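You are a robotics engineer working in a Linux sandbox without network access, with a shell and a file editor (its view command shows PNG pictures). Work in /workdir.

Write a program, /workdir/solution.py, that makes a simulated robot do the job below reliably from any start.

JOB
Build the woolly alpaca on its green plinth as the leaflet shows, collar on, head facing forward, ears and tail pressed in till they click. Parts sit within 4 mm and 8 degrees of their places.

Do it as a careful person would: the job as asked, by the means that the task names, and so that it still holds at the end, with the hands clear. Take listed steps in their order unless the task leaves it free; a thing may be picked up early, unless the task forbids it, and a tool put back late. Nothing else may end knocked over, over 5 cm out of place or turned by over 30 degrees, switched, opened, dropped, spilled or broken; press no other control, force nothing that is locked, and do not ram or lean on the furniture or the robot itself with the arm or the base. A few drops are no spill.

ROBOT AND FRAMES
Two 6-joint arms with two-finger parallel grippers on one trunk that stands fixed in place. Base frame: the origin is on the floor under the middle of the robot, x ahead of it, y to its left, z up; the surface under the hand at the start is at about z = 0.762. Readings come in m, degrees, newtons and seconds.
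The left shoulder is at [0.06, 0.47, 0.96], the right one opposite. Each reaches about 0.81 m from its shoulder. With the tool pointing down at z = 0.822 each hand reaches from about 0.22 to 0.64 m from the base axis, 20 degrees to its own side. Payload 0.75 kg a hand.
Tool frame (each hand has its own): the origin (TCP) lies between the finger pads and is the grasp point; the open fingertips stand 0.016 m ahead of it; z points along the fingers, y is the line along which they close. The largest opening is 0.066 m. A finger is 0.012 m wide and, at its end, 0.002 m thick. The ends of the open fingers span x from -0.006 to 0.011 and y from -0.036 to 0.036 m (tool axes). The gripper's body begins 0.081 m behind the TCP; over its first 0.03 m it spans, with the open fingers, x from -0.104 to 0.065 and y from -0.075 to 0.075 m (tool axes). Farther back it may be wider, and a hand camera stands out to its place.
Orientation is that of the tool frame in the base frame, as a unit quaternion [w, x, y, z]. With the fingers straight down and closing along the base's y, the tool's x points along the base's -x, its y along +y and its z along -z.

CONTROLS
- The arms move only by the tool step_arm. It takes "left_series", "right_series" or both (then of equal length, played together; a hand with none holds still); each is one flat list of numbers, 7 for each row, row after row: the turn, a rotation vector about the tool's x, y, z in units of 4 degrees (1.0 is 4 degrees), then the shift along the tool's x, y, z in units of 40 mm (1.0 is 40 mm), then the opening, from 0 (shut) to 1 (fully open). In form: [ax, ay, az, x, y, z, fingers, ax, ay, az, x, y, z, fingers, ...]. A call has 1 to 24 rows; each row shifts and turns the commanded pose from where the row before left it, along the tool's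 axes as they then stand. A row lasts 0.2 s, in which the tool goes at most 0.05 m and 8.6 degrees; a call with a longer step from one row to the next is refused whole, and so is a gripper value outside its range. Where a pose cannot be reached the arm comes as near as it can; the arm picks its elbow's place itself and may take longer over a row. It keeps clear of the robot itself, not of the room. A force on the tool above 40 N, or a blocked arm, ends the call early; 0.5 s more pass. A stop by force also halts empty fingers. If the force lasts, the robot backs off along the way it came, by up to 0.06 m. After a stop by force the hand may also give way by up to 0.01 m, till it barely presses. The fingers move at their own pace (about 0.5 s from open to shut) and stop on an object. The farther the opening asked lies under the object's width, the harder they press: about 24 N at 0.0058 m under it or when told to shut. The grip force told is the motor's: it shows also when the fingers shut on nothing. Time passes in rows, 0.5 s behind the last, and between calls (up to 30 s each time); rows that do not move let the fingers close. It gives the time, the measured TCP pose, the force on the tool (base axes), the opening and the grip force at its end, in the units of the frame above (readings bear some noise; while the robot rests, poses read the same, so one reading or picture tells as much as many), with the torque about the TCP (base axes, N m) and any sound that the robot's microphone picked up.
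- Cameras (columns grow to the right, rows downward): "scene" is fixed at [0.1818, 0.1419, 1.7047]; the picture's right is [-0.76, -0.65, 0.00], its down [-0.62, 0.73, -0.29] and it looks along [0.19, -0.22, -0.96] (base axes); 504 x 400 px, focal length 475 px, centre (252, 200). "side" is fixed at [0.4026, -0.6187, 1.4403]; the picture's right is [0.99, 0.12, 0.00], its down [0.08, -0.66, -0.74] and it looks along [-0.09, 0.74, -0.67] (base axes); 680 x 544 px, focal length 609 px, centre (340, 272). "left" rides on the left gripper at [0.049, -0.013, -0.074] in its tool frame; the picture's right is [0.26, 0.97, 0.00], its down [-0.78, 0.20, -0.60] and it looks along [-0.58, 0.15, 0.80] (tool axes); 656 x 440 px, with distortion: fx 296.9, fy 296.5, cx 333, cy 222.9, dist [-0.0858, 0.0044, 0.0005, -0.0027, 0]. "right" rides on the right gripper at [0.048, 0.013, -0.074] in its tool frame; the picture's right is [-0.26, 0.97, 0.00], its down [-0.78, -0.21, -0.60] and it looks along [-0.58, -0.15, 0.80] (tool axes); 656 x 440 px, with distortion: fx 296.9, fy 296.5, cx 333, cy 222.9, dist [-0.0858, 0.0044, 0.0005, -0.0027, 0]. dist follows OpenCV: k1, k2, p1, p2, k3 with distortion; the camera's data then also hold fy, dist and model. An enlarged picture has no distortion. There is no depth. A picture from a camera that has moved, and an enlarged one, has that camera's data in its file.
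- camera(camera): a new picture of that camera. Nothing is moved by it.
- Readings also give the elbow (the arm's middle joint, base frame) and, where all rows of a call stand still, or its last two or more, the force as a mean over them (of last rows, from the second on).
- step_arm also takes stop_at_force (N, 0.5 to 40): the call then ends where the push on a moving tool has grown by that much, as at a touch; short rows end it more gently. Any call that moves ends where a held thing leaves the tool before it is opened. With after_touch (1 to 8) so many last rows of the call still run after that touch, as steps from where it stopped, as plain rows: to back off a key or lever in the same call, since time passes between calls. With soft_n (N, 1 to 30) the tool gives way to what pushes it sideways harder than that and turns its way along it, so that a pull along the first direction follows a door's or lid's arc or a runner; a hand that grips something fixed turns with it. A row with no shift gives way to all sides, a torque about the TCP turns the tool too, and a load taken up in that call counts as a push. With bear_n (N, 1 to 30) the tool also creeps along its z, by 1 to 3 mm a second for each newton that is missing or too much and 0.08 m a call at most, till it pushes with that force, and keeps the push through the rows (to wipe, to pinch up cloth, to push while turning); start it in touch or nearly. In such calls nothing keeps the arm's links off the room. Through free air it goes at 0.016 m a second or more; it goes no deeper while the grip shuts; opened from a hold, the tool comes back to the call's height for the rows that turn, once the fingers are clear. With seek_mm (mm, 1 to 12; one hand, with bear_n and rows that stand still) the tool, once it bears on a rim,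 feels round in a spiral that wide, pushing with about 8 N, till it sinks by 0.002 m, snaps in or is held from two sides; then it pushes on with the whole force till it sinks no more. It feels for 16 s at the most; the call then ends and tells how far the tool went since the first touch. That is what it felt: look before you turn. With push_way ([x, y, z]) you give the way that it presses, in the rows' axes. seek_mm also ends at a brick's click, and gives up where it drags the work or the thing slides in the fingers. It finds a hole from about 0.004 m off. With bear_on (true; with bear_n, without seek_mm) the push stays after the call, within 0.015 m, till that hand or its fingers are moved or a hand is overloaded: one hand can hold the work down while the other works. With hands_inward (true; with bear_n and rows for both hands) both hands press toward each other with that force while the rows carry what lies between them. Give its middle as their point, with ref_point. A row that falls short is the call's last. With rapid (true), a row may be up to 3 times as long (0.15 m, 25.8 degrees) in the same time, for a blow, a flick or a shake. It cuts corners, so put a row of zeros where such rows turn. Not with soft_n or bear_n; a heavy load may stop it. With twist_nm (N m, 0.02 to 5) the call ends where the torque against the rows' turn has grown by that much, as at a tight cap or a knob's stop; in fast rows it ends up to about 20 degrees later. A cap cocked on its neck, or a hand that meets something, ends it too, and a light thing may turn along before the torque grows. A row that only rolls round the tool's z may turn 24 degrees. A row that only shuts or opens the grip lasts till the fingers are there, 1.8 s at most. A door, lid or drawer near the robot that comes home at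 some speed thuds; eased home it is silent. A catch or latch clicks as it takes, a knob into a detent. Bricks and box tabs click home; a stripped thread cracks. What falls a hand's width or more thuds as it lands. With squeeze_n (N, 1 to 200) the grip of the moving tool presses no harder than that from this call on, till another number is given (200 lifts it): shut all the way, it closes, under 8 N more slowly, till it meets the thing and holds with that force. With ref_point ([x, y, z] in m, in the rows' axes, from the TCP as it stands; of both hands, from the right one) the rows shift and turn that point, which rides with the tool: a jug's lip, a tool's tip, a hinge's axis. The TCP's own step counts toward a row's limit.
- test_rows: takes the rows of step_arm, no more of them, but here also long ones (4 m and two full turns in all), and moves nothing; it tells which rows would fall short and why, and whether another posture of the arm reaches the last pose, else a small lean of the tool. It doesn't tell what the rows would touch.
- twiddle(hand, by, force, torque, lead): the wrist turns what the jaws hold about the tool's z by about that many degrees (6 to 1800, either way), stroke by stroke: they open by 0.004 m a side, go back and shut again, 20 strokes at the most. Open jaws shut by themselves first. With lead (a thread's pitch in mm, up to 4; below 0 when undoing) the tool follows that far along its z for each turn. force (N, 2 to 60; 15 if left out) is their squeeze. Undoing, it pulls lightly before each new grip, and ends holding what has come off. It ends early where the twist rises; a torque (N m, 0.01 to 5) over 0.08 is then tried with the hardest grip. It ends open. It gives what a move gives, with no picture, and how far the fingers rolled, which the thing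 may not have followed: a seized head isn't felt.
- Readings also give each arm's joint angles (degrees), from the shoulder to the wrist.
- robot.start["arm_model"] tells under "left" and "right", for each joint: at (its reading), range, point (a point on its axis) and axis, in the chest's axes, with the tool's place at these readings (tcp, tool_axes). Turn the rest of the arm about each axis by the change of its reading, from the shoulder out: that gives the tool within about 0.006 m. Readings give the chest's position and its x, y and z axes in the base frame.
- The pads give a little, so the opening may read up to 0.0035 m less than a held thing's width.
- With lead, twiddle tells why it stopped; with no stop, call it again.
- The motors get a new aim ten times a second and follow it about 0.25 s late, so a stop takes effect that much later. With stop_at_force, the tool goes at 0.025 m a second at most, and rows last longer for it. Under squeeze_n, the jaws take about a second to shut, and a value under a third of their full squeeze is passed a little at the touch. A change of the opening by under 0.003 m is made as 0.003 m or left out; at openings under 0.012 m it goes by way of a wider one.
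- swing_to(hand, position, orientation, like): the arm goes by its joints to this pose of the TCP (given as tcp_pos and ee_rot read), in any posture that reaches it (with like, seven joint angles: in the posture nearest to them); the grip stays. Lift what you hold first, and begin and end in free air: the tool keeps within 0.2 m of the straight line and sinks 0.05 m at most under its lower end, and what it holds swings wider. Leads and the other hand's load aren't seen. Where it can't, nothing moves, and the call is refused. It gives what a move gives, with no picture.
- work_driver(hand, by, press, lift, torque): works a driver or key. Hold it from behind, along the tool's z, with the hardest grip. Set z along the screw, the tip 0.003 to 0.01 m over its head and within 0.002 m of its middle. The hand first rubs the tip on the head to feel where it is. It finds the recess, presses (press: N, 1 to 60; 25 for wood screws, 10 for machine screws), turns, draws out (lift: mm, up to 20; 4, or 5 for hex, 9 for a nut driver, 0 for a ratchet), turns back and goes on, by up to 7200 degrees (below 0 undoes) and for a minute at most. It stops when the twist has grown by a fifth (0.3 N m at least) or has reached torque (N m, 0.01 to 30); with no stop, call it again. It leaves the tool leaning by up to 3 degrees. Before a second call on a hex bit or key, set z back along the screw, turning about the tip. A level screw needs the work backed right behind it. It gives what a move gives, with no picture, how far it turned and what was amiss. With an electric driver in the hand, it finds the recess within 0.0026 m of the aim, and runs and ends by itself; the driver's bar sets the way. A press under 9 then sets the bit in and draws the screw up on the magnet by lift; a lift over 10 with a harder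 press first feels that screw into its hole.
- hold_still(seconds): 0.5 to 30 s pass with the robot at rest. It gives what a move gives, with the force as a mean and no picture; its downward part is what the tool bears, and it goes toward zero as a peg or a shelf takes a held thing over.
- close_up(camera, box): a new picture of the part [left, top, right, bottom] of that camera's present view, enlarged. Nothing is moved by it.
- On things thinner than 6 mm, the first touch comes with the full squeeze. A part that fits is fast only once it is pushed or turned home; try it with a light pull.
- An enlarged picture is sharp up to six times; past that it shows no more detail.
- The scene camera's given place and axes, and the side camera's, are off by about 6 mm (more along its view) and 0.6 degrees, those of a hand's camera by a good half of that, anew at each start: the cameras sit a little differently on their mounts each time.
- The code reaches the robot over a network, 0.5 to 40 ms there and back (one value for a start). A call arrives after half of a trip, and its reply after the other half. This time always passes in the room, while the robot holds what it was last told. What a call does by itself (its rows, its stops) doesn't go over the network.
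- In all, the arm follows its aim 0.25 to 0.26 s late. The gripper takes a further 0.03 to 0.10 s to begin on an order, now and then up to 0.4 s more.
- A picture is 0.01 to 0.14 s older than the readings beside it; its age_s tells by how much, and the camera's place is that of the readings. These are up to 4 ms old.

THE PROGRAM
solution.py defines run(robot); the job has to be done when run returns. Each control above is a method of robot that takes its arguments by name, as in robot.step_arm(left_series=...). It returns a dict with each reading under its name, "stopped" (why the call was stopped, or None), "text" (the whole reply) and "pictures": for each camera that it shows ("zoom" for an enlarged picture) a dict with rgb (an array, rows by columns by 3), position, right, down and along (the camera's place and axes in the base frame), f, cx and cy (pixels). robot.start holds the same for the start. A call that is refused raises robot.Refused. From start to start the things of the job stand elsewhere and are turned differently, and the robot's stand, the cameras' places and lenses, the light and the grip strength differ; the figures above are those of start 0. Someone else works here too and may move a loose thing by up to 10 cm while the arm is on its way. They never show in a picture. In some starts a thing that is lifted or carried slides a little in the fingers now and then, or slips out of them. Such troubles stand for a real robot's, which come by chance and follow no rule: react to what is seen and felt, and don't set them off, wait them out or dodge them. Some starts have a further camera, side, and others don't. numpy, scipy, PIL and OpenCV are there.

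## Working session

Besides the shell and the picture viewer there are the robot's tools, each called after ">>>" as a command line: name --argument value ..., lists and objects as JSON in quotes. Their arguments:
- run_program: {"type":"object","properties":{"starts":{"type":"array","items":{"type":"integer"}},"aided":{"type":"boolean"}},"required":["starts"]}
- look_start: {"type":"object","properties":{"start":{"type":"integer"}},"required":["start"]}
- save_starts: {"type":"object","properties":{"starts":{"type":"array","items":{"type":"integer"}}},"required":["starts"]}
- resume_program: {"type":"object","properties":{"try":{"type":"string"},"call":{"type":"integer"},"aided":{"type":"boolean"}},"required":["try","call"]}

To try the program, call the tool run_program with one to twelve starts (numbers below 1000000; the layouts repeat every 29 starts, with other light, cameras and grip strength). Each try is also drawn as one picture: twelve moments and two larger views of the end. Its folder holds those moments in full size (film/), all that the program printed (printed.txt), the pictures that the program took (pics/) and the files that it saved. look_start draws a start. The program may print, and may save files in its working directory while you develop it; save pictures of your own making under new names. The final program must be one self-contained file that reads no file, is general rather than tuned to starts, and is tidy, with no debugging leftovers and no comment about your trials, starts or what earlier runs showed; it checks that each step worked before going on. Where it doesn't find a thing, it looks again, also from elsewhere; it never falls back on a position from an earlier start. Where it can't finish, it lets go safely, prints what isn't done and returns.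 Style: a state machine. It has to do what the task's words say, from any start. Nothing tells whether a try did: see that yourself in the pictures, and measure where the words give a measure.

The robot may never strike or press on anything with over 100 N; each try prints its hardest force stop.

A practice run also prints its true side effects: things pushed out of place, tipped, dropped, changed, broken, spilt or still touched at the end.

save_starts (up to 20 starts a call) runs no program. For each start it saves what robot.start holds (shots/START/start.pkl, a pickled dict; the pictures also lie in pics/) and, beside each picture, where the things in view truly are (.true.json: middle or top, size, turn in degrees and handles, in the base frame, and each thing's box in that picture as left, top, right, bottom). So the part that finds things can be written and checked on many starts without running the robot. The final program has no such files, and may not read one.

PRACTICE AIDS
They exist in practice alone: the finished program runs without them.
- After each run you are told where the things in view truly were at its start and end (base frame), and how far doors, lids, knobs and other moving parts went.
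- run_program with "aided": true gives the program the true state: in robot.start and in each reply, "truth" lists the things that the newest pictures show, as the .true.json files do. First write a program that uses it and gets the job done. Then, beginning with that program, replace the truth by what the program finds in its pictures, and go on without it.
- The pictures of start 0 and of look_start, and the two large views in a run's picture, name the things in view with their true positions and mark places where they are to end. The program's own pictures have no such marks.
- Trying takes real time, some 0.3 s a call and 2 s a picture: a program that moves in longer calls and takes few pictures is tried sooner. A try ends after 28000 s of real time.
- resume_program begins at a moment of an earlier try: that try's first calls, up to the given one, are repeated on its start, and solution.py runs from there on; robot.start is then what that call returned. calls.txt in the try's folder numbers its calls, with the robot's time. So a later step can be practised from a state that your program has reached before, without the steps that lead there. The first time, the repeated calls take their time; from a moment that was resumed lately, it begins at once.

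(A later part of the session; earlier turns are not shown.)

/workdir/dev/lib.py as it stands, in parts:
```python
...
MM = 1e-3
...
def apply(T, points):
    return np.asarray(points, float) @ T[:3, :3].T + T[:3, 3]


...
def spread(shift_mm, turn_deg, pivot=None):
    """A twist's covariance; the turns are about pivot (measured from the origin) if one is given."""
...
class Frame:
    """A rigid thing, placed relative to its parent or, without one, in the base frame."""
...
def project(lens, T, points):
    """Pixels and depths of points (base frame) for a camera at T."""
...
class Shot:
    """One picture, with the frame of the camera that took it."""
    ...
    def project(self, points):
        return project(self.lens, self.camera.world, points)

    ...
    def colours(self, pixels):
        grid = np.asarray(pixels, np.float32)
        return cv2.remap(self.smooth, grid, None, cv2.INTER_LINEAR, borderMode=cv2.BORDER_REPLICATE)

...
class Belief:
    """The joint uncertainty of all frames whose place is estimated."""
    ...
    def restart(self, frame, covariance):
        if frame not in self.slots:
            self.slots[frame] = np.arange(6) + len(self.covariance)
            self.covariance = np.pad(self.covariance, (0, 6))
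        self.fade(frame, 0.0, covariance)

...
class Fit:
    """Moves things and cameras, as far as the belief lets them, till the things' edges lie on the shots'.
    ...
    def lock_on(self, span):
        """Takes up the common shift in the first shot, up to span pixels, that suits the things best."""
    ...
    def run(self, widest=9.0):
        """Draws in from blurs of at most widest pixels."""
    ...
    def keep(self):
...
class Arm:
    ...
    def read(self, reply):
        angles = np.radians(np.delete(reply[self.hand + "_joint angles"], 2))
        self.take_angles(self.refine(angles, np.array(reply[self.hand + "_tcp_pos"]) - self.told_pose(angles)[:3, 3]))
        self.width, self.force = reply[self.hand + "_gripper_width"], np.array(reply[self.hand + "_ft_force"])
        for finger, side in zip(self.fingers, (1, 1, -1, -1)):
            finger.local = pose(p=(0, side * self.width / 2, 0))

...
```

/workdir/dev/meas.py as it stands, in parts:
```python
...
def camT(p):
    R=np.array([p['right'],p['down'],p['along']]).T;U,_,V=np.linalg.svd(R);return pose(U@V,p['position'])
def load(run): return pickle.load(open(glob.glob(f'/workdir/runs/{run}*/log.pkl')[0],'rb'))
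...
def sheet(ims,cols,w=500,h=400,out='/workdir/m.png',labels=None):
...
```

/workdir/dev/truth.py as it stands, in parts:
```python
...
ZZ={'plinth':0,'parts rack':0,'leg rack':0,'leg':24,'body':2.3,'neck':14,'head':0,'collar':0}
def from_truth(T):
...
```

```bash
cd /workdir; cat src/e_plan.py dev/tools.py dev/exp1.py dev/collect.py dev/truth.py dev/fake.py dev/meas.py
```

```text
# ----------------------------------------------------------------------------------------------
# Planning: grasps, ways through the air, and places to watch from
# ----------------------------------------------------------------------------------------------

STAND = Frame("stand", shape=Shape().boxes((700, 90, 188, -620, 620), (838, 90, 188, -620, 620)))
ROOM = 0.03
TIP_CORNERS = np.array([(x, y, 16.0) for x in (-1.5, 8.7) for y in (-1, 1)]) * MM
TILTS = np.arange(-105, 106, 7.5) * DEG

Grasp = namedtuple("Grasp", "arm hold opening angles hover")
Setting = namedtuple("Setting", "seat turn opening angles hover")
Seat = namedtuple("Seat", "kind base local")


@lru_cache(maxsize=64)
def hand_points(palm, opening):
    """Points on a hand (tool frame), and the room that each wants around it."""
    parts = [(palm.cloud(15), 7 * MM)]
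    for side, (tip, root) in FINGER_SHAPES.items():
        offset = np.array([0, side * opening / 2, 0])
        parts += [(tip.cloud(4.5) + offset, 0.0), (root.cloud(10) + offset, 2.5 * MM)]
    return np.vstack([p for p, _ in parts]), np.concatenate([np.full(len(p), room) for p, room in parts])


def clearance(arm, angles, opening, solids, load=None, table=True):
    """The room left around the arm at these readings; load is points of a held part in the tool frame."""
    points, wanted = hand_points(arm.tool.shape, round(opening, 3))
    if load is not None:
        points, wanted = np.vstack([points, load]), np.concatenate([wanted, np.zeros(len(load))])
    _, fore, tool, _ = arm.linkage.links(angles + arm.linkage.errors)
    forearm = apply(arm.shoulder.local @ fore, FOREARM_SHAPE.cloud(35))
    points = np.vstack([apply(arm.shoulder.local @ tool @ arm.tool.local, points), forearm])
    wanted = np.concatenate([wanted, np.full(len(forearm), 10 * MM)])
    height = points[:, 2] - TABLE_Z - wanted
    if not table:
        height = height[wanted > 0]
    return min((solids.distances(points, ROOM + 10 * MM) - wanted).min(), height.min(), ROOM)


def posture_cost(angles):
    """Grows toward the stretched arm, the straight wrist and the far-rolled forearm."""
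    _, _, elbow, roll, pitch, spin = np.abs(angles) / DEG
    if elbow < 23 or pitch < 9 or spin > 168:
        return math.inf
    return (max(50 - elbow, 0) / 20) ** 2 + (max(28 - pitch, 0) / 13) ** 2 + (roll / 75) ** 2 + 0.3 * (spin / 180) ** 2


def best_posture(arm, T):
    return min(((posture_cost(q), q) for q in arm.postures(T)), key=lambda pair: pair[0], default=(math.inf, None))


def crowding(room):
    return math.inf if room < 0.6 * MM else 3 * max(1 - room / (7 * MM), 0) ** 2


def way_up(arm, T, angles, opening, solids, least, load=None):
    """The least room on the way straight up from T, and the readings where the hand is well clear."""
    room, hover = ROOM, None
    for rise in np.arange(0, least + 0.065, 0.011):
        angles = arm.posture_near(shifted(T, rise * UP), angles)
        if angles is None or angles[2] < 17 * DEG:
            break
        here = clearance(arm, angles, opening, solids, load if rise >= least else None, table=rise > 0)
        room = min(room, here)
        if room < 0.6 * MM:
            break
        if rise >= least:
            hover = angles
            if here > 14 * MM:
                break
    return (room, hover) if hover is not None else (0.0, None)


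def hold_pose(part, handling, spin, tilt):
    """The tool's pose in the part's frame, the fingertips kept off the table; None if they don't get deep enough."""
    R = rot_z(spin) @ rot_y(-tilt) @ DOWN
    turned = part.world[:3, :3] @ R
    corners = TIP_CORNERS * (1, (handling.width / 2 + 5), 1) - FINGERTIP
    grip_height = apply(part.world, np.array(handling.grip) * MM)[2] - TABLE_Z
    spare = grip_height + (corners @ turned[2]).min() - 1.0 * MM
    depth = min(handling.depth * MM, spare / max(-turned[2, 2], 0.05))
    if depth < 2.5 * MM or turned[2, 2] > 0.1:
        return None
    return pose(R, np.array(handling.grip) * MM - R @ (FINGERTIP - (0.12 * depth, 0, depth)))


def spins_of(part, handling):
    """The sides that the fingers can come from; for a lying round part, those that keep them about level."""
    upward = part.world[2, :3]
    if handling.spins > 4 and abs(upward[2]) < 0.8:
        level = heading(upward)
        return [(level + side + lean * DEG, (lean / 12) ** 2) for side in (0, math.pi) for lean in (0, 10, -10, 20, -20)]
    return [(k * 2 * math.pi / handling.spins, 0.0) for k in range(handling.spins)]


def openings_for(handling, gaps):
    return [min((handling.width + 2 * gap) * MM, FULL_OPENING) for gap in gaps]


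class Planner:
    """Weighs the ways to take one part and set it into a seat, among things that stand still."""

    def __init__(self, part, things, handling=None):
        self.part, self.handling = part, handling or HANDLING[part.name]
        self.around = Solids([t for t in things if t is not part])
        self.all = Solids(things + [part] * (part not in things))

    def try_grasp(self, arm, hold, angles):
        best, T = (math.inf, None), self.part.world @ hold
        for opening, gap in zip(openings_for(self.handling, (11, 7, 4.5, 2.5)), (11, 7, 4.5, 2.5)):
            floor = crowding(gap * MM) + 0.02 * (11 - gap)
            if floor >= best[0]:
                break
            room, hover = way_up(arm, T, angles, opening, self.all, 0.03)
            cost = max(crowding(room), floor)
            if cost < best[0]:
                best = cost, Grasp(arm, hold, opening, angles, hover)
        return best

    def try_setting(self, arm, hold, seat, turn, angles):
        best, T = (math.inf, None), seat.base.world @ seat.local @ pose(rot_z(turn)) @ hold
        load = apply(inverse(hold), self.part.shape.cloud(6))
        for opening, gap in zip(openings_for(self.handling, (5, 2.5)), (5, 2.5)):
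            room, hover = way_up(arm, T, angles, opening, self.around, (self.handling.travel + 8) * MM, load)
            cost = crowding(room) + 0.15 * (5 - gap)
            if cost < best[0]:
                best = cost, Setting(seat, turn, opening, angles, hover)
            if room > 5 * MM:
                break
        return best

    def turns(self, arm, hold, seats):
        """The reachable ways to have the part in a seat, with their postures' costs."""
        found = []
        for seat in seats:
            place = seat.base.world @ seat.local
            for turn in np.arange(self.handling.turns) * 2 * math.pi / self.handling.turns:
                cost, angles = best_posture(arm, place @ pose(rot_z(turn)) @ hold)
                if cost < 8:
                    found.append((cost, seat, turn, angles))
        return sorted(found, key=lambda option: option[0])

    def setting(self, arm, hold, seats, limit=math.inf):
        """The cost and the best setting of the part held so."""
        best = limit, None
        for cost, seat, turn, angles in self.turns(arm, hold, seats):
            if cost >= best[0]:
                break
            extra, setting = self.try_setting(arm, hold, seat, turn, angles)
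            if cost + extra < best[0]:
                best = cost + extra, setting
        return best

    def holds(self, arms):
        """The reachable holds, cheapest first."""
        found = []
        for spin, lean_cost in spins_of(self.part, self.handling):
            for tilt in TILTS:
                hold = hold_pose(self.part, self.handling, spin, tilt)
                if hold is None:
                    continue
                wish = ((abs(tilt) / DEG - self.handling.tilt) / 30) ** 2 + min(max(-tilt / (20 * DEG), 0), 1.5)
                for arm in arms:
                    cost, angles = best_posture(arm, self.part.world @ hold)
                    if cost < 8:
                        found.append((0.6 * cost + wish + lean_cost, arm, tilt, hold, angles))
        return sorted(found, key=lambda option: option[0])

    def plan(self, arms, seats, limit=14.0):
        """The cost, grasp and setting of the best way; the last two are None if there is none."""
        best, hopeless = (limit, None, None), {}
        for cost, arm, tilt, hold, angles in self.holds(arms):
            if cost >= best[0]:
                break
            alike = (arm, tilt) if self.handling.turns > 4 else None
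            if alike and cost + hopeless.get(alike, 0) >= best[0]:
                continue
            options = self.turns(arm, hold, seats)
            hopeless[alike] = options[0][0] if options else math.inf
            if cost + hopeless[alike] >= best[0]:
                continue
            extra, grasp = self.try_grasp(arm, hold, angles)
            if cost + extra + hopeless[alike] >= best[0]:
                continue
            hopeless[alike], setting = self.setting(arm, hold, seats, best[0] - cost - extra)
            if setting:
                best = cost + extra + hopeless[alike], grasp, setting
        return best


def way_room(arm, path, solids, load):
    """By how much the path has more room than it should: 2 cm, or less where it nears a tight end."""
    dense = np.vstack([np.linspace(a, b, 2 + int(np.abs((b - a) * (1, 1, 1, 0.4, 0.5, 0.25)).max() / (2.5 * DEG)))
                       for a, b in zip(path, path[1:])])
    places = np.array([arm.pose_at(q)[:3, 3] for q in dense])
    gone = np.concatenate([[0], np.cumsum(np.linalg.norm(np.diff(places, axis=0), axis=1))])
    first, last = (clearance(arm, q, arm.width, solids, load) for q in (path[0], path[-1]))
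    wanted = np.minimum(np.minimum(first + 0.12 * gone, last + 0.12 * (gone[-1] - gone)) - 2.5 * MM, 0.02)
    worst = ROOM
    for angles, need in zip(dense, wanted):
        worst = min(worst, clearance(arm, angles, arm.width, solids, load) - need)
        if worst < -0.025:
            break
    return worst


def find_way(arm, goal, solids, load=None):
    """A path of readings to the goal, over things if need be, and its spare room."""
    start, middle = arm.angles, (arm.angles + goal) / 2
    paths = [[goal]]
    for shoulder, elbow, waist in ((-5, 2, 0), (-11, 7, 0), (-18, 15, 0), (-16, 4, 0), (-28, 26, 0), (-28, 12, 0),
                                   (-30, 30, -15), (-42, 38, -8), (-50, 36, -20)):
        lift = np.radians([waist, shoulder, elbow, 0, 0, 0])
        vias = ([middle], [0.8 * start + 0.2 * goal], [0.2 * start + 0.8 * goal], [start, goal])
        paths += [[np.clip(q + lift, LOWEST + 0.1, HIGHEST - 0.1) for q in via] + [goal] for via in vias]
    best = None, -math.inf
    for path in paths:
        room = way_room(arm, [start] + path, solids, load)
        if room > best[1]:
            best = path, room
        if room >= 0:
            break
    return best


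def viewing_pose(arm, target, bearing, elevation, distance, roll=0.0):
    """The tool's pose that has the target in the clear part of its camera's picture, seen along the bearing."""
    sight = rot_z(bearing) @ rot_y(elevation) @ np.array([1.0, 0, 0])
    frame = rot_z(bearing) @ rot_y(elevation - math.pi / 2) @ DOWN @ rot_z(roll)
    mount = arm.camera.local
    R = frame @ rot_between(mount[:3, :3] @ unit((0, -0.36, 1)), UP)
    return pose(R, target - distance * sight - R @ mount[:3, 3])
import pickle,time,os,copyreg,json
np.set_printoptions(precision=2,suppress=True,linewidth=200)
U=np.repeat([MM,DEG],3)
exec(open('/workdir/dev/truth.py').read())
USUAL={'stopped','text','clock','pictures','truth','taken','chest position','chest axes'}
class Log:
    def __init__(s,robot): s.r=robot;s.start=robot.start;s.Refused=robot.Refused;s.n=0;s.L=[];s.f=open('trace.txt','w');s.clock=0;s.truth={}
    def __getattr__(s,n):
        def f(**k):
            r=getattr(s.r,n)(**k);s.n+=1;s.clock=r.get('clock',s.clock)
            for p in r.get('pictures',{}).values(): p['call']=s.n
            s.L.append((n,k,{a:b for a,b in r.items() if a not in('pictures','text')}))
            odd={a:b for a,b in r.items() if a not in USUAL and not a.startswith(('left','right'))}
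            if odd or r.get('stopped'): note('REPLY',odd,r.get('stopped'))
            for t in r.get('truth',[]): s.truth[t['name'],tuple(t['centre'])]=t
            return r
        return f
LOG=None
def note(*a):
    print('[%d %.0fs]'%(LOG.n,LOG.clock),*[('%.2f'%x if isinstance(x,float) else x) for x in a],file=LOG.f,flush=True)
def draw(shot,things,blockers):
    im=shot.rgb[:,:,::-1].copy();S=Solids(blockers)
    for t in things:
        if not len(t.shape.edges): continue
        s=edge_samples(shot,t,S,6,300)
        if not len(s.points): continue
        for a,c in zip(shot.project(apply(t.world,s.points))[0],s.cues): cv2.circle(im,tuple(int(x*16) for x in a),12,[(255,255,0),(255,0,255),(0,255,255)][c],-1,cv2.LINE_AA,4)
    return im
def snapshot(w,shots,targets):
    frames=list(dict.fromkeys([f for t in w.blockers()+list(w.belief.slots) for f in t.chain()]));ix={f:i for i,f in enumerate(frames)}
    return dict(frames=[(f.name,ix.get(f.parent),f.local,getattr(f,'reading',None),getattr(f,'errors',None),w.belief.slots.get(f)) for f in frames],cov=w.belief.covariance.astype(np.float64).copy(),
      shots=[(s.lens,ix[s.camera]) for s in shots],targets=[ix[t] for t in targets],things=[ix[t] for t in w.things],limbs=[[ix[l] for l in a.limbs] for a in w.arms])
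_study=Workplace.study
def study(self,shots,targets=()):
    os.makedirs('ov',exist_ok=True);pickle.dump(snapshot(self,shots,targets),open('ov/%03d.pkl'%shots[0].lens['call'],'wb'))
    before={t:t.world for t in targets};t0=time.process_time();sc=_study(self,shots,targets)
    note('study',[s.lens['call'] for s in shots],' '.join('%s%s=%.2f'%('*'*(t in targets),t.name,v) for t,v in sc.items() if t in targets or v<.65),*[twist_between(before[t],t.world)/U for t in targets],'%.2fs'%(time.process_time()-t0))
    for s in shots: cv2.imwrite('ov/%03d.jpg'%s.lens['call'],draw(s,self.things,self.blockers()),[1,90])
    return sc
Workplace.study=study
_settle=Arm.settle
def settle(self,goal,point,tolerance,*a,**k):
    n=LOG.n;m=self.miss(goal,point);r=_settle(self,goal,point,tolerance,*a,**k);note('settle',r,LOG.n-n,m/MM,'->',self.miss(goal,point)/MM,twist_between(self.tool.world,goal)[3:]/DEG);return r
Arm.settle=settle
_travel=Workplace.travel
def travel(self,arm,goal):
    t=time.process_time();r=_travel(self,arm,goal);note('travel',arm.hand,r,np.degrees(goal).round(),'err',np.degrees(arm.angles-goal).round(1),'%.1fs'%(time.process_time()-t));return r
Workplace.travel=travel
def truth_survey(self):
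    self.park();LOG.truth={}
    shots=[self.snap_overhead(np.array([(x+a,y+b,.77) for a in(-.1,.1) for b in(-.11,.11)]),3.5) for x in (.31,.51) for y in (0,-.2,.2)]
    self.things=from_truth(list(LOG.truth.values()))
    for t in self.things:
        if t.name!='clutter': self.belief.restart(t,spread((1.5,1.5,.1),(.1,.1,1.5)) if t.name not in('leg','ear','tail') else spread((1.5,1.5,.5),(1,1,1)) if t.name=='leg' else spread((2,2,1),4))
    big=[t for t in self.things if t.name in ZZ];Fit(self.belief,shots,big,self.things).lock_on(50).run(4).keep()
    for t in self.things:
        if t.name in('ear','tail'):
            c=apply(t.world,(0,0,.01 if t.name=='ear' else .008));best=[]
            for k in range(12):
                R=rot_z(k*math.pi/6)@t.world[:3,:3];T=pose(R,c-R@(0,0,.01 if t.name=='ear' else .008));self.belief.restart(t,spread((2,2,1),(5,5,12)));old=t.local;t.local=T
                f=Fit(self.belief,shots,[t],self.things,[t]).run(4);best.append((f.agreement(),t.local));t.local=old
            t.local=max(best,key=lambda x:x[0])[1];self.belief.restart(t,spread((2,2,1),(4,4,6)))
    self.study(shots)
def wrap_run(go):
    def run(robot):
        global LOG
        LOG=Log(robot);t=time.time()
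        try: go(LOG)
        finally: pickle.dump(LOG.L,open('log.pkl','wb'));note('wall',time.time()-t,'cpu',time.process_time())
    return run
def seats_on(kind,base,holes): return [Seat(kind,base,pose(p=np.array(h)*MM)) for h in holes]
def choose_post(w,arm,keys,points):
    eye=w.other(arm);focus=points.mean(0);bearing=heading(focus-eye.origin);saved=arm.angles;S=[]
    for q in keys: arm.take_angles(q);S.append(Solids(w.things+arm.limbs+[STAND]))
    own=arm.camera.world[:3,3];arm.take_angles(saved);best=(math.inf,PARKED)
    for sw in (0,20,-20,40,-40,60,-60):
      for el in (15,28,42):
        for d in (.22,.28):
            T=viewing_pose(eye,focus,bearing+sw*DEG,el*DEG,d);c,q=best_posture(eye,T)
            if c>6: continue
            C=(T@eye.camera.local)[:3,3];c=.3*c+3*S[-1].hide(points,C).mean()+abs(math.cos(heading(focus-C)-heading(focus-own)))+(d-.22)*5+abs(el-28)/60+.3*norm(q-eye.angles)
            if c<best[0] and min(clearance(eye,q,eye.width,s) for s in S)>.025: best=c,q
    note('post',best[0]);return best[1]
def place(w,part,seats):
    H=HANDLING[part.name];things=w.things+[STAND];c,g,st=Planner(part,things).plan(w.arms,seats)
    if g is None: note('no plan',part.name);return None
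    arm=g.arm;eye=w.other(arm);note('=====',part.name,arm.hand,c,'tilt',math.copysign(math.acos(-g.hold[2,2])/DEG,-g.hold[2,0]),'open',g.opening/MM)
    seat=lambda: st.seat.base.world@st.seat.local@pose(rot_z(st.turn))
    mouth=apply(seat(),np.array(H.entry)*MM+UP*H.travel*MM)
    keys=ball(mouth+UP*.008,.005) if part.name!='body' else np.array([apply(l.world,(0,0,.068)) for l in w.named('leg')])
    post=choose_post(w,arm,[g.hover,g.angles,st.angles,st.hover],keys);w.travel(eye,post)
    arm.opening=g.opening;w.travel(arm,g.hover);grip=np.array(H.grip)*MM
    w.belief.loosen(part,spread((1,1,.2),(.3,.3,1.5)));w.study([w.snap(arm,ball(apply(part.world,grip),.06))],[part])
    goal=part.world@g.hold
    arm.settle(shifted(goal,UP*.012),FINGERTIP,2*MM,.015);w.study([w.snap(arm,ball(apply(part.world,grip),.04))],[part])
    goal=part.world@g.hold;arm.settle(goal,FINGERTIP,1*MM,.007)
    arm.grip(0);note('width',arm.width/MM);arm.grip(0);note('width',arm.width/MM)
    part.hang_on(arm.tool);arm.held=part;c=apply(part.local,grip);part.local=shifted(part.local,(0,-c[1],0));w.belief.restart(part,spread((1.5,.4,1.5),(2,4,2),part.local[:3,:3]@grip))
    pts=lambda: np.vstack([ball(apply(part.world,p),.012) for p in part.shape.cloud(20)])
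    T=arm.tool.world
    for k in (1,2,3): arm.settle(shifted(T,UP*.006*k),FINGERTIP,2*MM,tries=1);note('lift',twist_between(T,arm.tool.world)/U,arm.force)
    arm.line(UP*.03);w.study([w.snap(arm,pts())],[part]);note('width',arm.width/MM)
    c,s2=Planner(part,things).setting(arm,inverse(part.local),[st.seat]);note('replan',c,s2 and s2.turn-st.turn);st=s2 or st
    w.travel(arm,st.hover);entry=lambda: apply(part.local,np.array(H.entry)*MM)
    aim=lambda h: seat()@pose(p=(0,0,h*MM))@inverse(part.local);where=lambda: twist_between(np.eye(4),inverse(seat())@part.world@pose(p=np.array(H.entry)*MM))/U-[*H.entry,0,0,0]
    def look():
        P=np.vstack([pts(),ball(apply(seat(),np.array(H.entry)*MM+UP*H.travel*MM),.03)]);w.study([w.snap(arm,P),w.snap(eye,P,6)],[part]);note('where',where())
    w.belief.loosen(part,spread((1,.1,1),(.5,2,.5),part.local[:3,:3]@grip));look()
    arm.settle(aim(H.travel+5),entry(),1*MM,.012);look();arm.settle(aim(H.travel+2),entry(),.6*MM)
    stall=0;h=where()[2];press=part.name in('ear','tail')
    for k in range(40):
        stride=2.5 if h>H.travel-4 or press else 4 if h<20 else 10
        r=arm.nudge(arm.posture_near(aim(max(h-stride,-2)),arm.angles));n=where();note('sink',n,'F',arm.force,'lag',np.degrees(arm.angles-arm.command))
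        stall=stall+1 if h-n[2]<.25*stride else 0;h=n[2]
        if r['stopped'] or stall>=(9 if press else 4) or (h<.5 and not press) or 'click' in r['text']: break
    w.belief.loosen(part,spread((1,.3,1),3,part.local[:3,:3]@grip));w.belief.loosen(w.named('plinth')[0],spread((1,1,.01),(.01,.01,.5)));look()
    if press: arm.send([arm.angles-(LAG_RISING+LAG_FALLING)/2])
    arm.grip(st.opening);arm.held=None;part.hang_on(st.seat.base);part.local=st.seat.local@pose(rot_z(st.turn));w.belief.restart(part,spread((.5,.5,3),2))
    arm.line(UP*.015,.015);arm.follow([st.hover],.03);arm.line(UP*.02)
    w.study([w.snap(arm,pts()),w.snap(eye,pts(),6)],[part]);note('RESULT',part.name,where());return st.seat
def go(robot):
    w=Workplace(robot);truth_survey(w)
    for arm in w.arms: w.calibrate(arm);w.travel(arm,PARKED);note('cal',np.degrees(arm.linkage.errors),twist_between(arm.mount,arm.camera.local)/U)
    pl=w.named('plinth')[0];S=seats_on('leg',pl,LEG_HOLES);S.sort(key=lambda x:-norm((pl.world@x.local)[:3,3]-w.arms[0].origin))
    for seat,leg in zip(S,sorted(w.named('leg'),key=lambda t:norm(t.world[:3,3]-w.arms[0].origin))): place(w,leg,[seat])
    body,head=w.named('body')[0],w.named('head')[0]
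    if not place(w,body,seats_on('body',pl,[(0,0,77)])): return
    place(w,w.named('tail')[0],seats_on('tail',body,[TAIL_HOLE]))
    if not place(w,w.named('neck')[0],seats_on('neck',body,[NECK_HOLE])): return
    place(w,w.named('collar')[0],seats_on('collar',body,[NECK_HOLE]))
    if not place(w,head,seats_on('head',body,[(40,0,100)])): return
    S=seats_on('ear',head,EAR_HOLES);S.sort(key=lambda x:-norm((head.world@x.local)[:3,3]-w.arms[1].origin))
    for seat,ear in zip(S,w.named('ear')): place(w,ear,[seat])
    w.park()
run=wrap_run(go)
def go(robot):
    w=Workplace(robot);w.park();LOG.truth={};s=w.survey_shot()
    cv2.imwrite('mosaic.png',s.rgb[:,:,::-1]);pickle.dump((s.lens,list(LOG.truth.values())),open('mosaic.pkl','wb'))
run=wrap_run(go)
NM={'alpaca plinth':('plinth',(0,0,11)),'parts rack':('parts rack',(0,0,12)),'leg rack':('leg rack',(0,0,12)),'alpaca leg':('leg',(0,0,25)),'alpaca body':('body',(0,0,22)),'alpaca neck':('neck',(0,0,27)),'alpaca head':('head',(10,0,16)),'beaded collar':('collar',(0,0,5.5)),'alpaca ear':('ear',(0,0,10)),'pompom tail':('tail',(0,0,8))}
ZZ={'plinth':0,'parts rack':0,'leg rack':0,'leg':24,'body':2.3,'neck':14,'head':0,'collar':0}
def from_truth(T):
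    out=[]
    for t in T:
        R=rot_z(t['yaw']*DEG)
        if t['name'] in NM:
            n,c=NM[t['name']]
            if n not in ZZ: R=R@rot_y(t['tilt']*DEG)
            p=np.array(t['centre'])-R@np.array(c)*MM
            if n in ZZ: p[2]=TABLE_Z+ZZ[n]*MM
            out.append(Frame(n,pose(R,p),None,SHAPES[n]))
        elif 'leaflet' in t['name']:
            R=rot_z((t['yaw']+90)*DEG);p=np.array(t['centre'])-R[:,0]*.0965;p[2]=TABLE_Z
            out.append(Frame('leaflet',pose(R,p),None,SHAPES['leaflet']))
        elif t['name']=='folder' and t['centre'][2]>.805:
            out.append(Frame('clutter',pose(R,t['centre']),None,Shape().boxes((-48,-170,170,-135,135),(5,-170,170,-135,135))))
    return out
# offline stand-in for the robot: ideal arms, blank pictures; only catches coding errors
import sys,pickle,os,numpy as np;sys.path+=['/workdir','/workdir/dev'];import base as B,tab
class Fake:
    class Refused(Exception): pass
    def __init__(s,n):
        os.chdir('/workdir');s.start=pickle.load(open(f'shots/{n}/start.pkl','rb'));s.truth=tab.things(n)[0];s.q={h:B.joints(s.start,h) for h in B.SG};s.w={h:.066 for h in B.SG};s.M={h:B.mount(s.start,h) for h in B.SG};s.t=0
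        os.makedirs('/tmp/fake',exist_ok=True);os.chdir('/tmp/fake')
    def step_arm(s,**k):
        for h in B.SG:
            T=B.fk(h,s.q[h])
            for r in np.reshape(k.get(h+'_series',[]),(-1,7)):
                assert np.linalg.norm(r[:3])*4<8.6 and np.linalg.norm(r[3:6])*.04<.05,r
                T=T@B.T_(B.ex(np.radians(r[:3]*4)),r[3:6]*.04);s.q[h]=min(B.ik(h,T) or [s.q[h]],key=lambda q:np.abs(q-s.q[h]).sum());s.w[h]=max(r[6]*.066,.012);s.t+=.2
        s.t+=.5;r={'stopped':None,'text':'','clock':s.t}
        for h in B.SG: r.update({h+'_joint angles':B.q7(s.q[h]),h+'_tcp_pos':B.fk(h,s.q[h])[:3,3],h+'_gripper_width':s.w[h],h+'_ft_force':[0,0,0]})
        return r
    def camera(s,camera):
        p=dict(s.start['pictures'][camera]);p['rgb']=p['rgb']*0+100
        if camera in B.SG: C=B.fk(camera,s.q[camera])@s.M[camera];p.update(position=C[:3,3],right=C[:3,0],down=C[:3,1],along=C[:3,2])
        return {'pictures':{camera:p},'truth':s.truth}
    def close_up(s,camera,box):
        p=s.camera(camera)['pictures'][camera];H,W=p['rgb'].shape[:2];assert box[0]>=0 and box[1]>=0 and box[2]<=W and box[3]<=H
        z=W/(box[2]-box[0]);p.pop('dist',0);p.pop('fy',0);p.update(f=p['f']*z,cx=(p['cx']-box[0])*z,cy=(p['cy']-box[1])*z);return {'pictures':{'zoom':p},'truth':s.truth}
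if __name__=='__main__':
    import runpy;runpy.run_path('/workdir/solution.py')['run'](Fake(int(sys.argv[1])))
import sys,pickle,glob;sys.path+=["/workdir","/workdir/dev"]
exec(compile(''.join(open(f).read() for f in sorted(glob.glob('/workdir/src/*.py'))),'/workdir/dev/lib.py','exec'))
np.set_printoptions(precision=2,suppress=True,linewidth=200)
def camT(p):
    R=np.array([p['right'],p['down'],p['along']]).T;U,_,V=np.linalg.svd(R);return pose(U@V,p['position'])
def load(run): return pickle.load(open(glob.glob(f'/workdir/runs/{run}*/log.pkl')[0],'rb'))
def overlay(shot,things,blockers,sc=2,crop=True,matches=None):
    im=cv2.resize(shot.rgb[:,:,::-1],None,fx=sc,fy=sc,interpolation=cv2.INTER_CUBIC).copy();U=[]
    for t in things:
        s=edge_samples(shot,t,Solids(blockers),3,600)
        if not len(s.points): continue
        u,_,n=shot.normals(apply(t.world,s.points),s.tangents@t.world[:3,:3].T);u=(u+.5)*sc-.5;U.append(u)
        for a,b,c in zip(u,n,s.cues):
            cv2.circle(im,tuple(int(x*16) for x in a),10,[(255,255,0),(255,0,255),(0,255,255)][c],-1,cv2.LINE_AA,4)
    if crop and U:
        U=np.vstack(U);lo=np.maximum(U.min(0)-25,0).astype(int);hi=(U.max(0)+25).astype(int);im=im[lo[1]:hi[1],lo[0]:hi[0]]
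    return im
def sheet(ims,cols,w=500,h=400,out='/workdir/m.png',labels=None):
    T=[]
    for k,i in enumerate(ims):
        s=min(w/i.shape[1],h/i.shape[0]);i=cv2.resize(i,None,fx=s,fy=s,interpolation=cv2.INTER_AREA if s<1 else cv2.INTER_CUBIC)[:h,:w]
        t=np.zeros((h,w,3),np.uint8);t[:i.shape[0],:i.shape[1]]=i
        if labels: cv2.putText(t,str(labels[k]),(3,13),0,0.45,(0,255,255),1,cv2.LINE_AA)
        T.append(t)
    while len(T)%cols:T.append(T[0]*0)
    cv2.imwrite(out,np.vstack([np.hstack(T[r:r+cols]) for r in range(0,len(T),cols)]))
import os,json
if os.path.exists('/workdir/m.png'): os.remove('/workdir/m.png')
def loadpic(run,k):
    f=glob.glob(f'/workdir/runs/{run}*/pics/{k:03d}_*.png')[0];p={a:np.array(b) if isinstance(b,list) else b for a,b in json.load(open(f[:-3]+'json')).items()};p['rgb']=cv2.imread(f)[:,:,::-1];return p
```

View /workdir/runs/013_start0/mosaic.png

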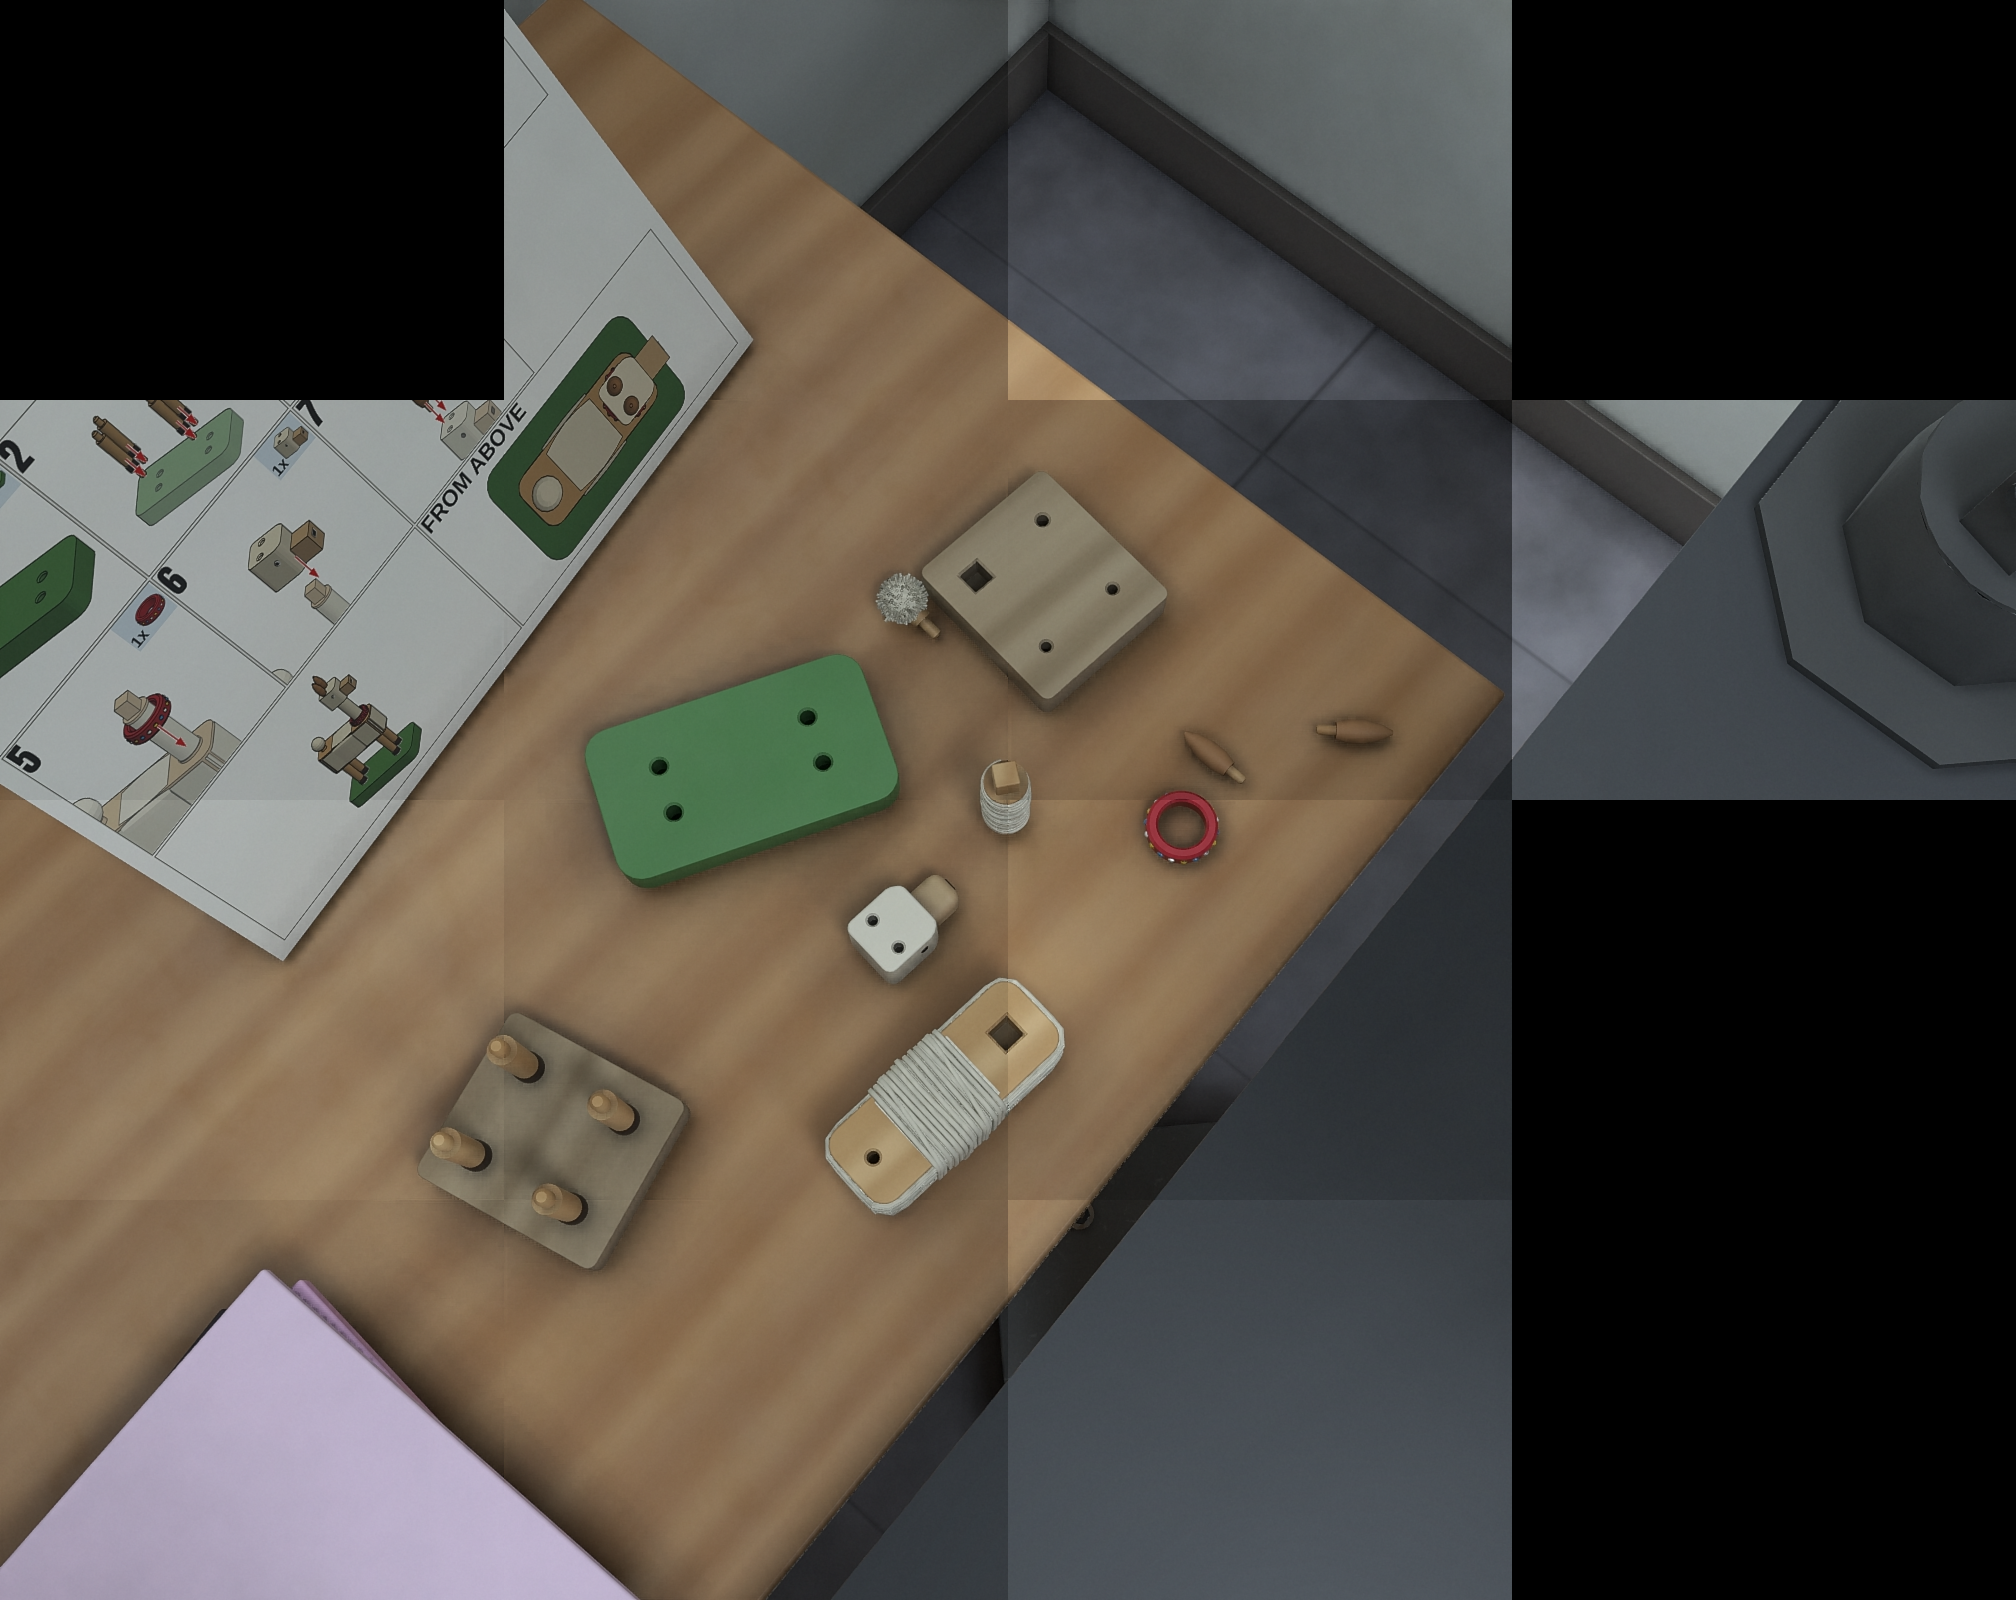

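```bash
cd /workdir; cat > dev/v1.py <<'E'
exec(open('/workdir/dev/meas.py').read())
S=[2,7,9,14,17,22,24]
sheet([cv2.imread(f'/workdir/runs/013_start{s}/mosaic.png') for s in S[:6]],3,660,530,labels=S)
E
python3 dev/v1.py
```

```text
(no output)
```

View /workdir/m.png

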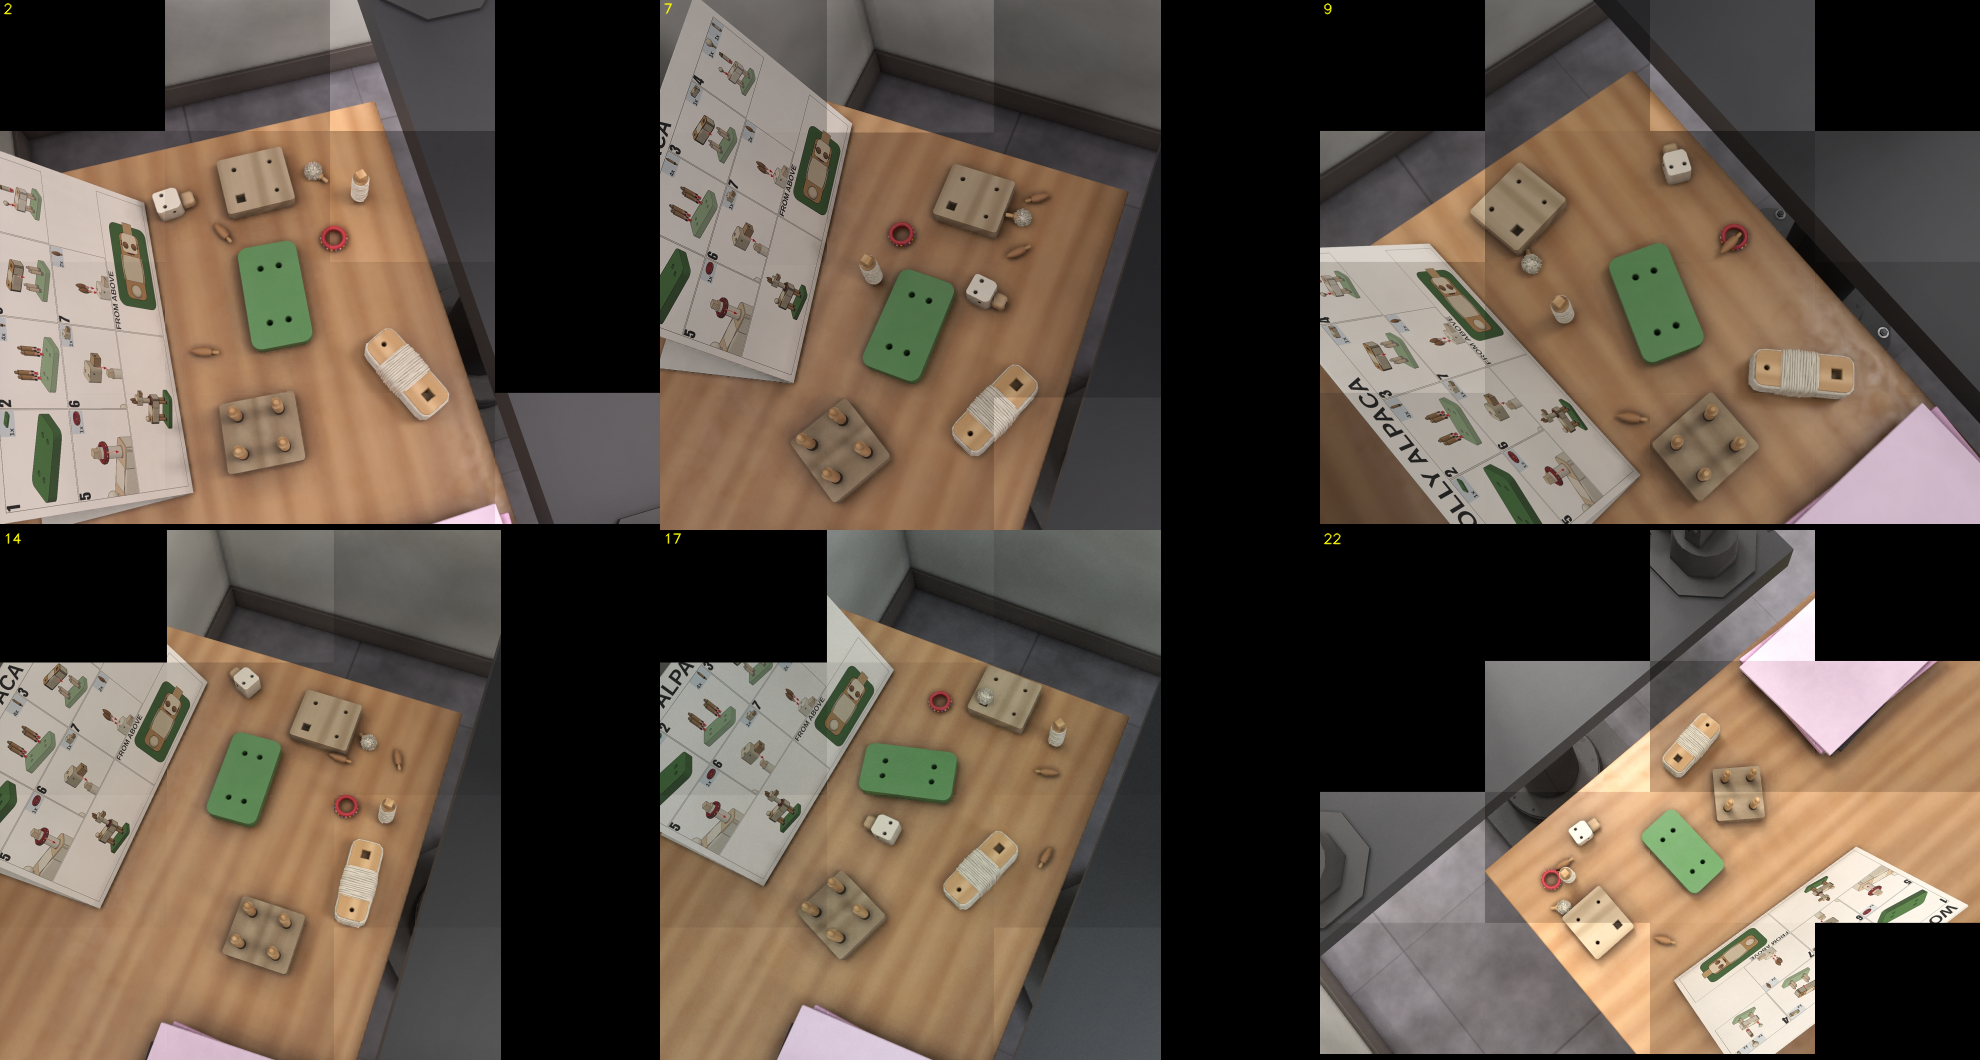

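```bash
cd /workdir; cat > dev/mos.py <<'E'
exec(open('/workdir/dev/meas.py').read());exec(open('/workdir/dev/truth.py').read())
def mosaic(run,s):
    d=f'/workdir/runs/{run:03d}_start{s}';lens,T=pickle.load(open(d+'/mosaic.pkl','rb'));rgb=cv2.imread(d+'/mosaic.png')[:,:,::-1].copy()
    if run==13:
        p=pickle.load(open(f'/workdir/shots/{s}/start.pkl','rb'))['pictures']['scene'];ox,oy=int(round(p['cx']*4-lens['cx'])),int(round(p['cy']*4-lens['cy']))
        for y in range(0,rgb.shape[0],400):
            for x in range(0,rgb.shape[1],504):
                t=rgb[y:y+400,x:x+504];a=cv2.resize(t,(126,100),interpolation=cv2.INTER_AREA)+1.;b=p['rgb'][(y+oy)//4:,(x+ox)//4:][:100,:126]+1.
                if t.max()==0: continue
                r=np.log(b/a);ok=np.abs(r-r.mean(2,keepdims=True)).max(2)<.06;v=r.mean(2)[ok];h,e=np.histogram(v,100,(-1,1));m=e[np.convolve(h,[1,2,1],'same').argmax()]+.01
                ok&=np.abs(r.mean(2)-m)<.06;rgb[y:y+400,x:x+504]=np.clip(t*np.exp(np.median(r[ok],0)),0,255)
    return Shot(dict(lens,rgb=rgb),Frame('scene',camT(lens))),T
E
cat > dev/v2.py <<'E'
exec(open('/workdir/dev/mos.py').read())
P={'plinth':(0,0,22),'parts rack':(0,0,24),'leg rack':(0,0,24),'body':(-5,0,46),'head':(0,0,32),'tail':(0,0,15),'ear':(0,0,10)}
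ims=[]
for s in [0,2,7,9,14,17,22,24]:
    sh,T=mosaic(13,s);th=from_truth(T);b=Belief();b.restart(sh.camera,spread(8,.7));big=[t for t in th if t.name in ZZ]
    Fit(b,[sh],big,th).lock_on(50).run(4).keep();out=[]
    for t in th:
        if t.name in P:
            u=sh.project(apply(t.world,np.array(P[t.name])*MM))[0];c=np.median(sh.colours(u[None]+np.random.randn(1,30,2)*4)[0],0);out.append('%s %d %.2f %.2f'%(t.name[:4],c.max(),math.log(c[0]/c[1]),math.log(c[2]/c[1])))
        if t.name in('tail','ear'):
            u=sh.project(apply(t.world,(0,0,.009)))[0][0].astype(int);ims.append(sh.rgb[max(u[1]-65,0):u[1]+65,max(u[0]-65,0):u[0]+65,::-1])
    u=sh.project(np.c_[np.random.uniform(.25,.5,500),np.random.uniform(-.2,.2,500),np.full(500,.762)])[0];c=np.median(sh.colours(u[None])[0],0)
    print(s,'table %d %.2f %.2f'%(c.max(),math.log(c[0]/c[1]),math.log(c[2]/c[1])),' | '.join(sorted(out)))
    if s==0: print([(t['name'],t['size']) for t in T])
    if s in(22,24): cv2.imwrite(f'/tmp/n{s}.png',sh.rgb[:,:,::-1])
ims+= [cv2.imread('/tmp/n22.png'),cv2.imread('/tmp/n24.png')]
sheet(ims,7,280,280)
E
python3 dev/v2.py
```

```text
0 table 157 0.16 -0.29 body 197 -0.03 -0.06 | ear 151 0.23 -0.31 | ear 155 0.23 -0.30 | head 233 -0.03 -0.04 | plin 147 -0.46 -0.40 | tail 149 0.12 -0.26
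[('alpaca plinth', [0.15, 0.084, 0.022]), ('alpaca leg', [0.015, 0.015, 0.08]), ('alpaca leg', [0.015, 0.015, 0.08]), ('alpaca leg', [0.015, 0.015, 0.08]), ('alpaca leg', [0.015, 0.015, 0.08]), ('alpaca body', [0.125, 0.052, 0.049]), ('alpaca neck', [0.023, 0.023, 0.082]), ('beaded collar', [0.037, 0.037, 0.011]), ('alpaca head', [0.056, 0.034, 0.032]), ('alpaca ear', [0.012, 0.012, 0.04]), ('alpaca ear', [0.012, 0.012, 0.04]), ('pompom tail', [0.024, 0.024, 0.039]), ('folder', [0.32, 0.24, 0.008]), ('folder', [0.32, 0.24, 0.012]), ('folder', [0.32, 0.24, 0.008]), ('folder', [0.32, 0.24, 0.016])]
2 table 204 0.24 -0.32 body 252 0.03 -0.06 | ear 208 0.32 -0.32 | ear 212 0.32 -0.32 | head 255 0.00 -0.03 | plin 178 -0.36 -0.42 | tail 214 0.17 -0.29
7 table 160 0.23 -0.32 body 202 0.06 -0.09 | ear 170 0.31 -0.33 | ear 174 0.32 -0.33 | head 231 0.04 -0.08 | plin 146 -0.37 -0.44 | tail 220 0.05 -0.10
9 table 148 0.21 -0.35 body 199 0.05 -0.09 | ear 143 0.31 -0.35 | ear 153 0.30 -0.35 | head 206 0.04 -0.08 | plin 132 -0.36 -0.45 | tail 142 0.08 -0.12
14 table 200 0.25 -0.34 body 251 0.01 -0.09 | ear 193 0.31 -0.36 | ear 195 0.30 -0.35 | head 255 0.02 -0.09 | plin 172 -0.37 -0.44 | tail 184 0.12 -0.23
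17 table 177 0.21 -0.35 body 205 0.00 -0.09 | ear 169 0.25 -0.35 | ear 170 0.26 -0.34 | head 232 0.00 -0.08 | plin 151 -0.41 -0.45 | tail 192 0.01 -0.10
22 table 184 0.17 -0.33 body 225 0.06 -0.11 | ear 176 0.30 -0.39 | ear 182 0.30 -0.36 | head 234 0.00 -0.06 | plin 161 -0.30 -0.43 | tail 181 0.07 -0.14
24 table 202 0.25 -0.35 body 231 0.06 -0.12 | ear 181 0.31 -0.35 | ear 207 0.32 -0.37 | head 255 0.01 -0.11 | plin 163 -0.35 -0.45 | tail 191 0.23 -0.31
```

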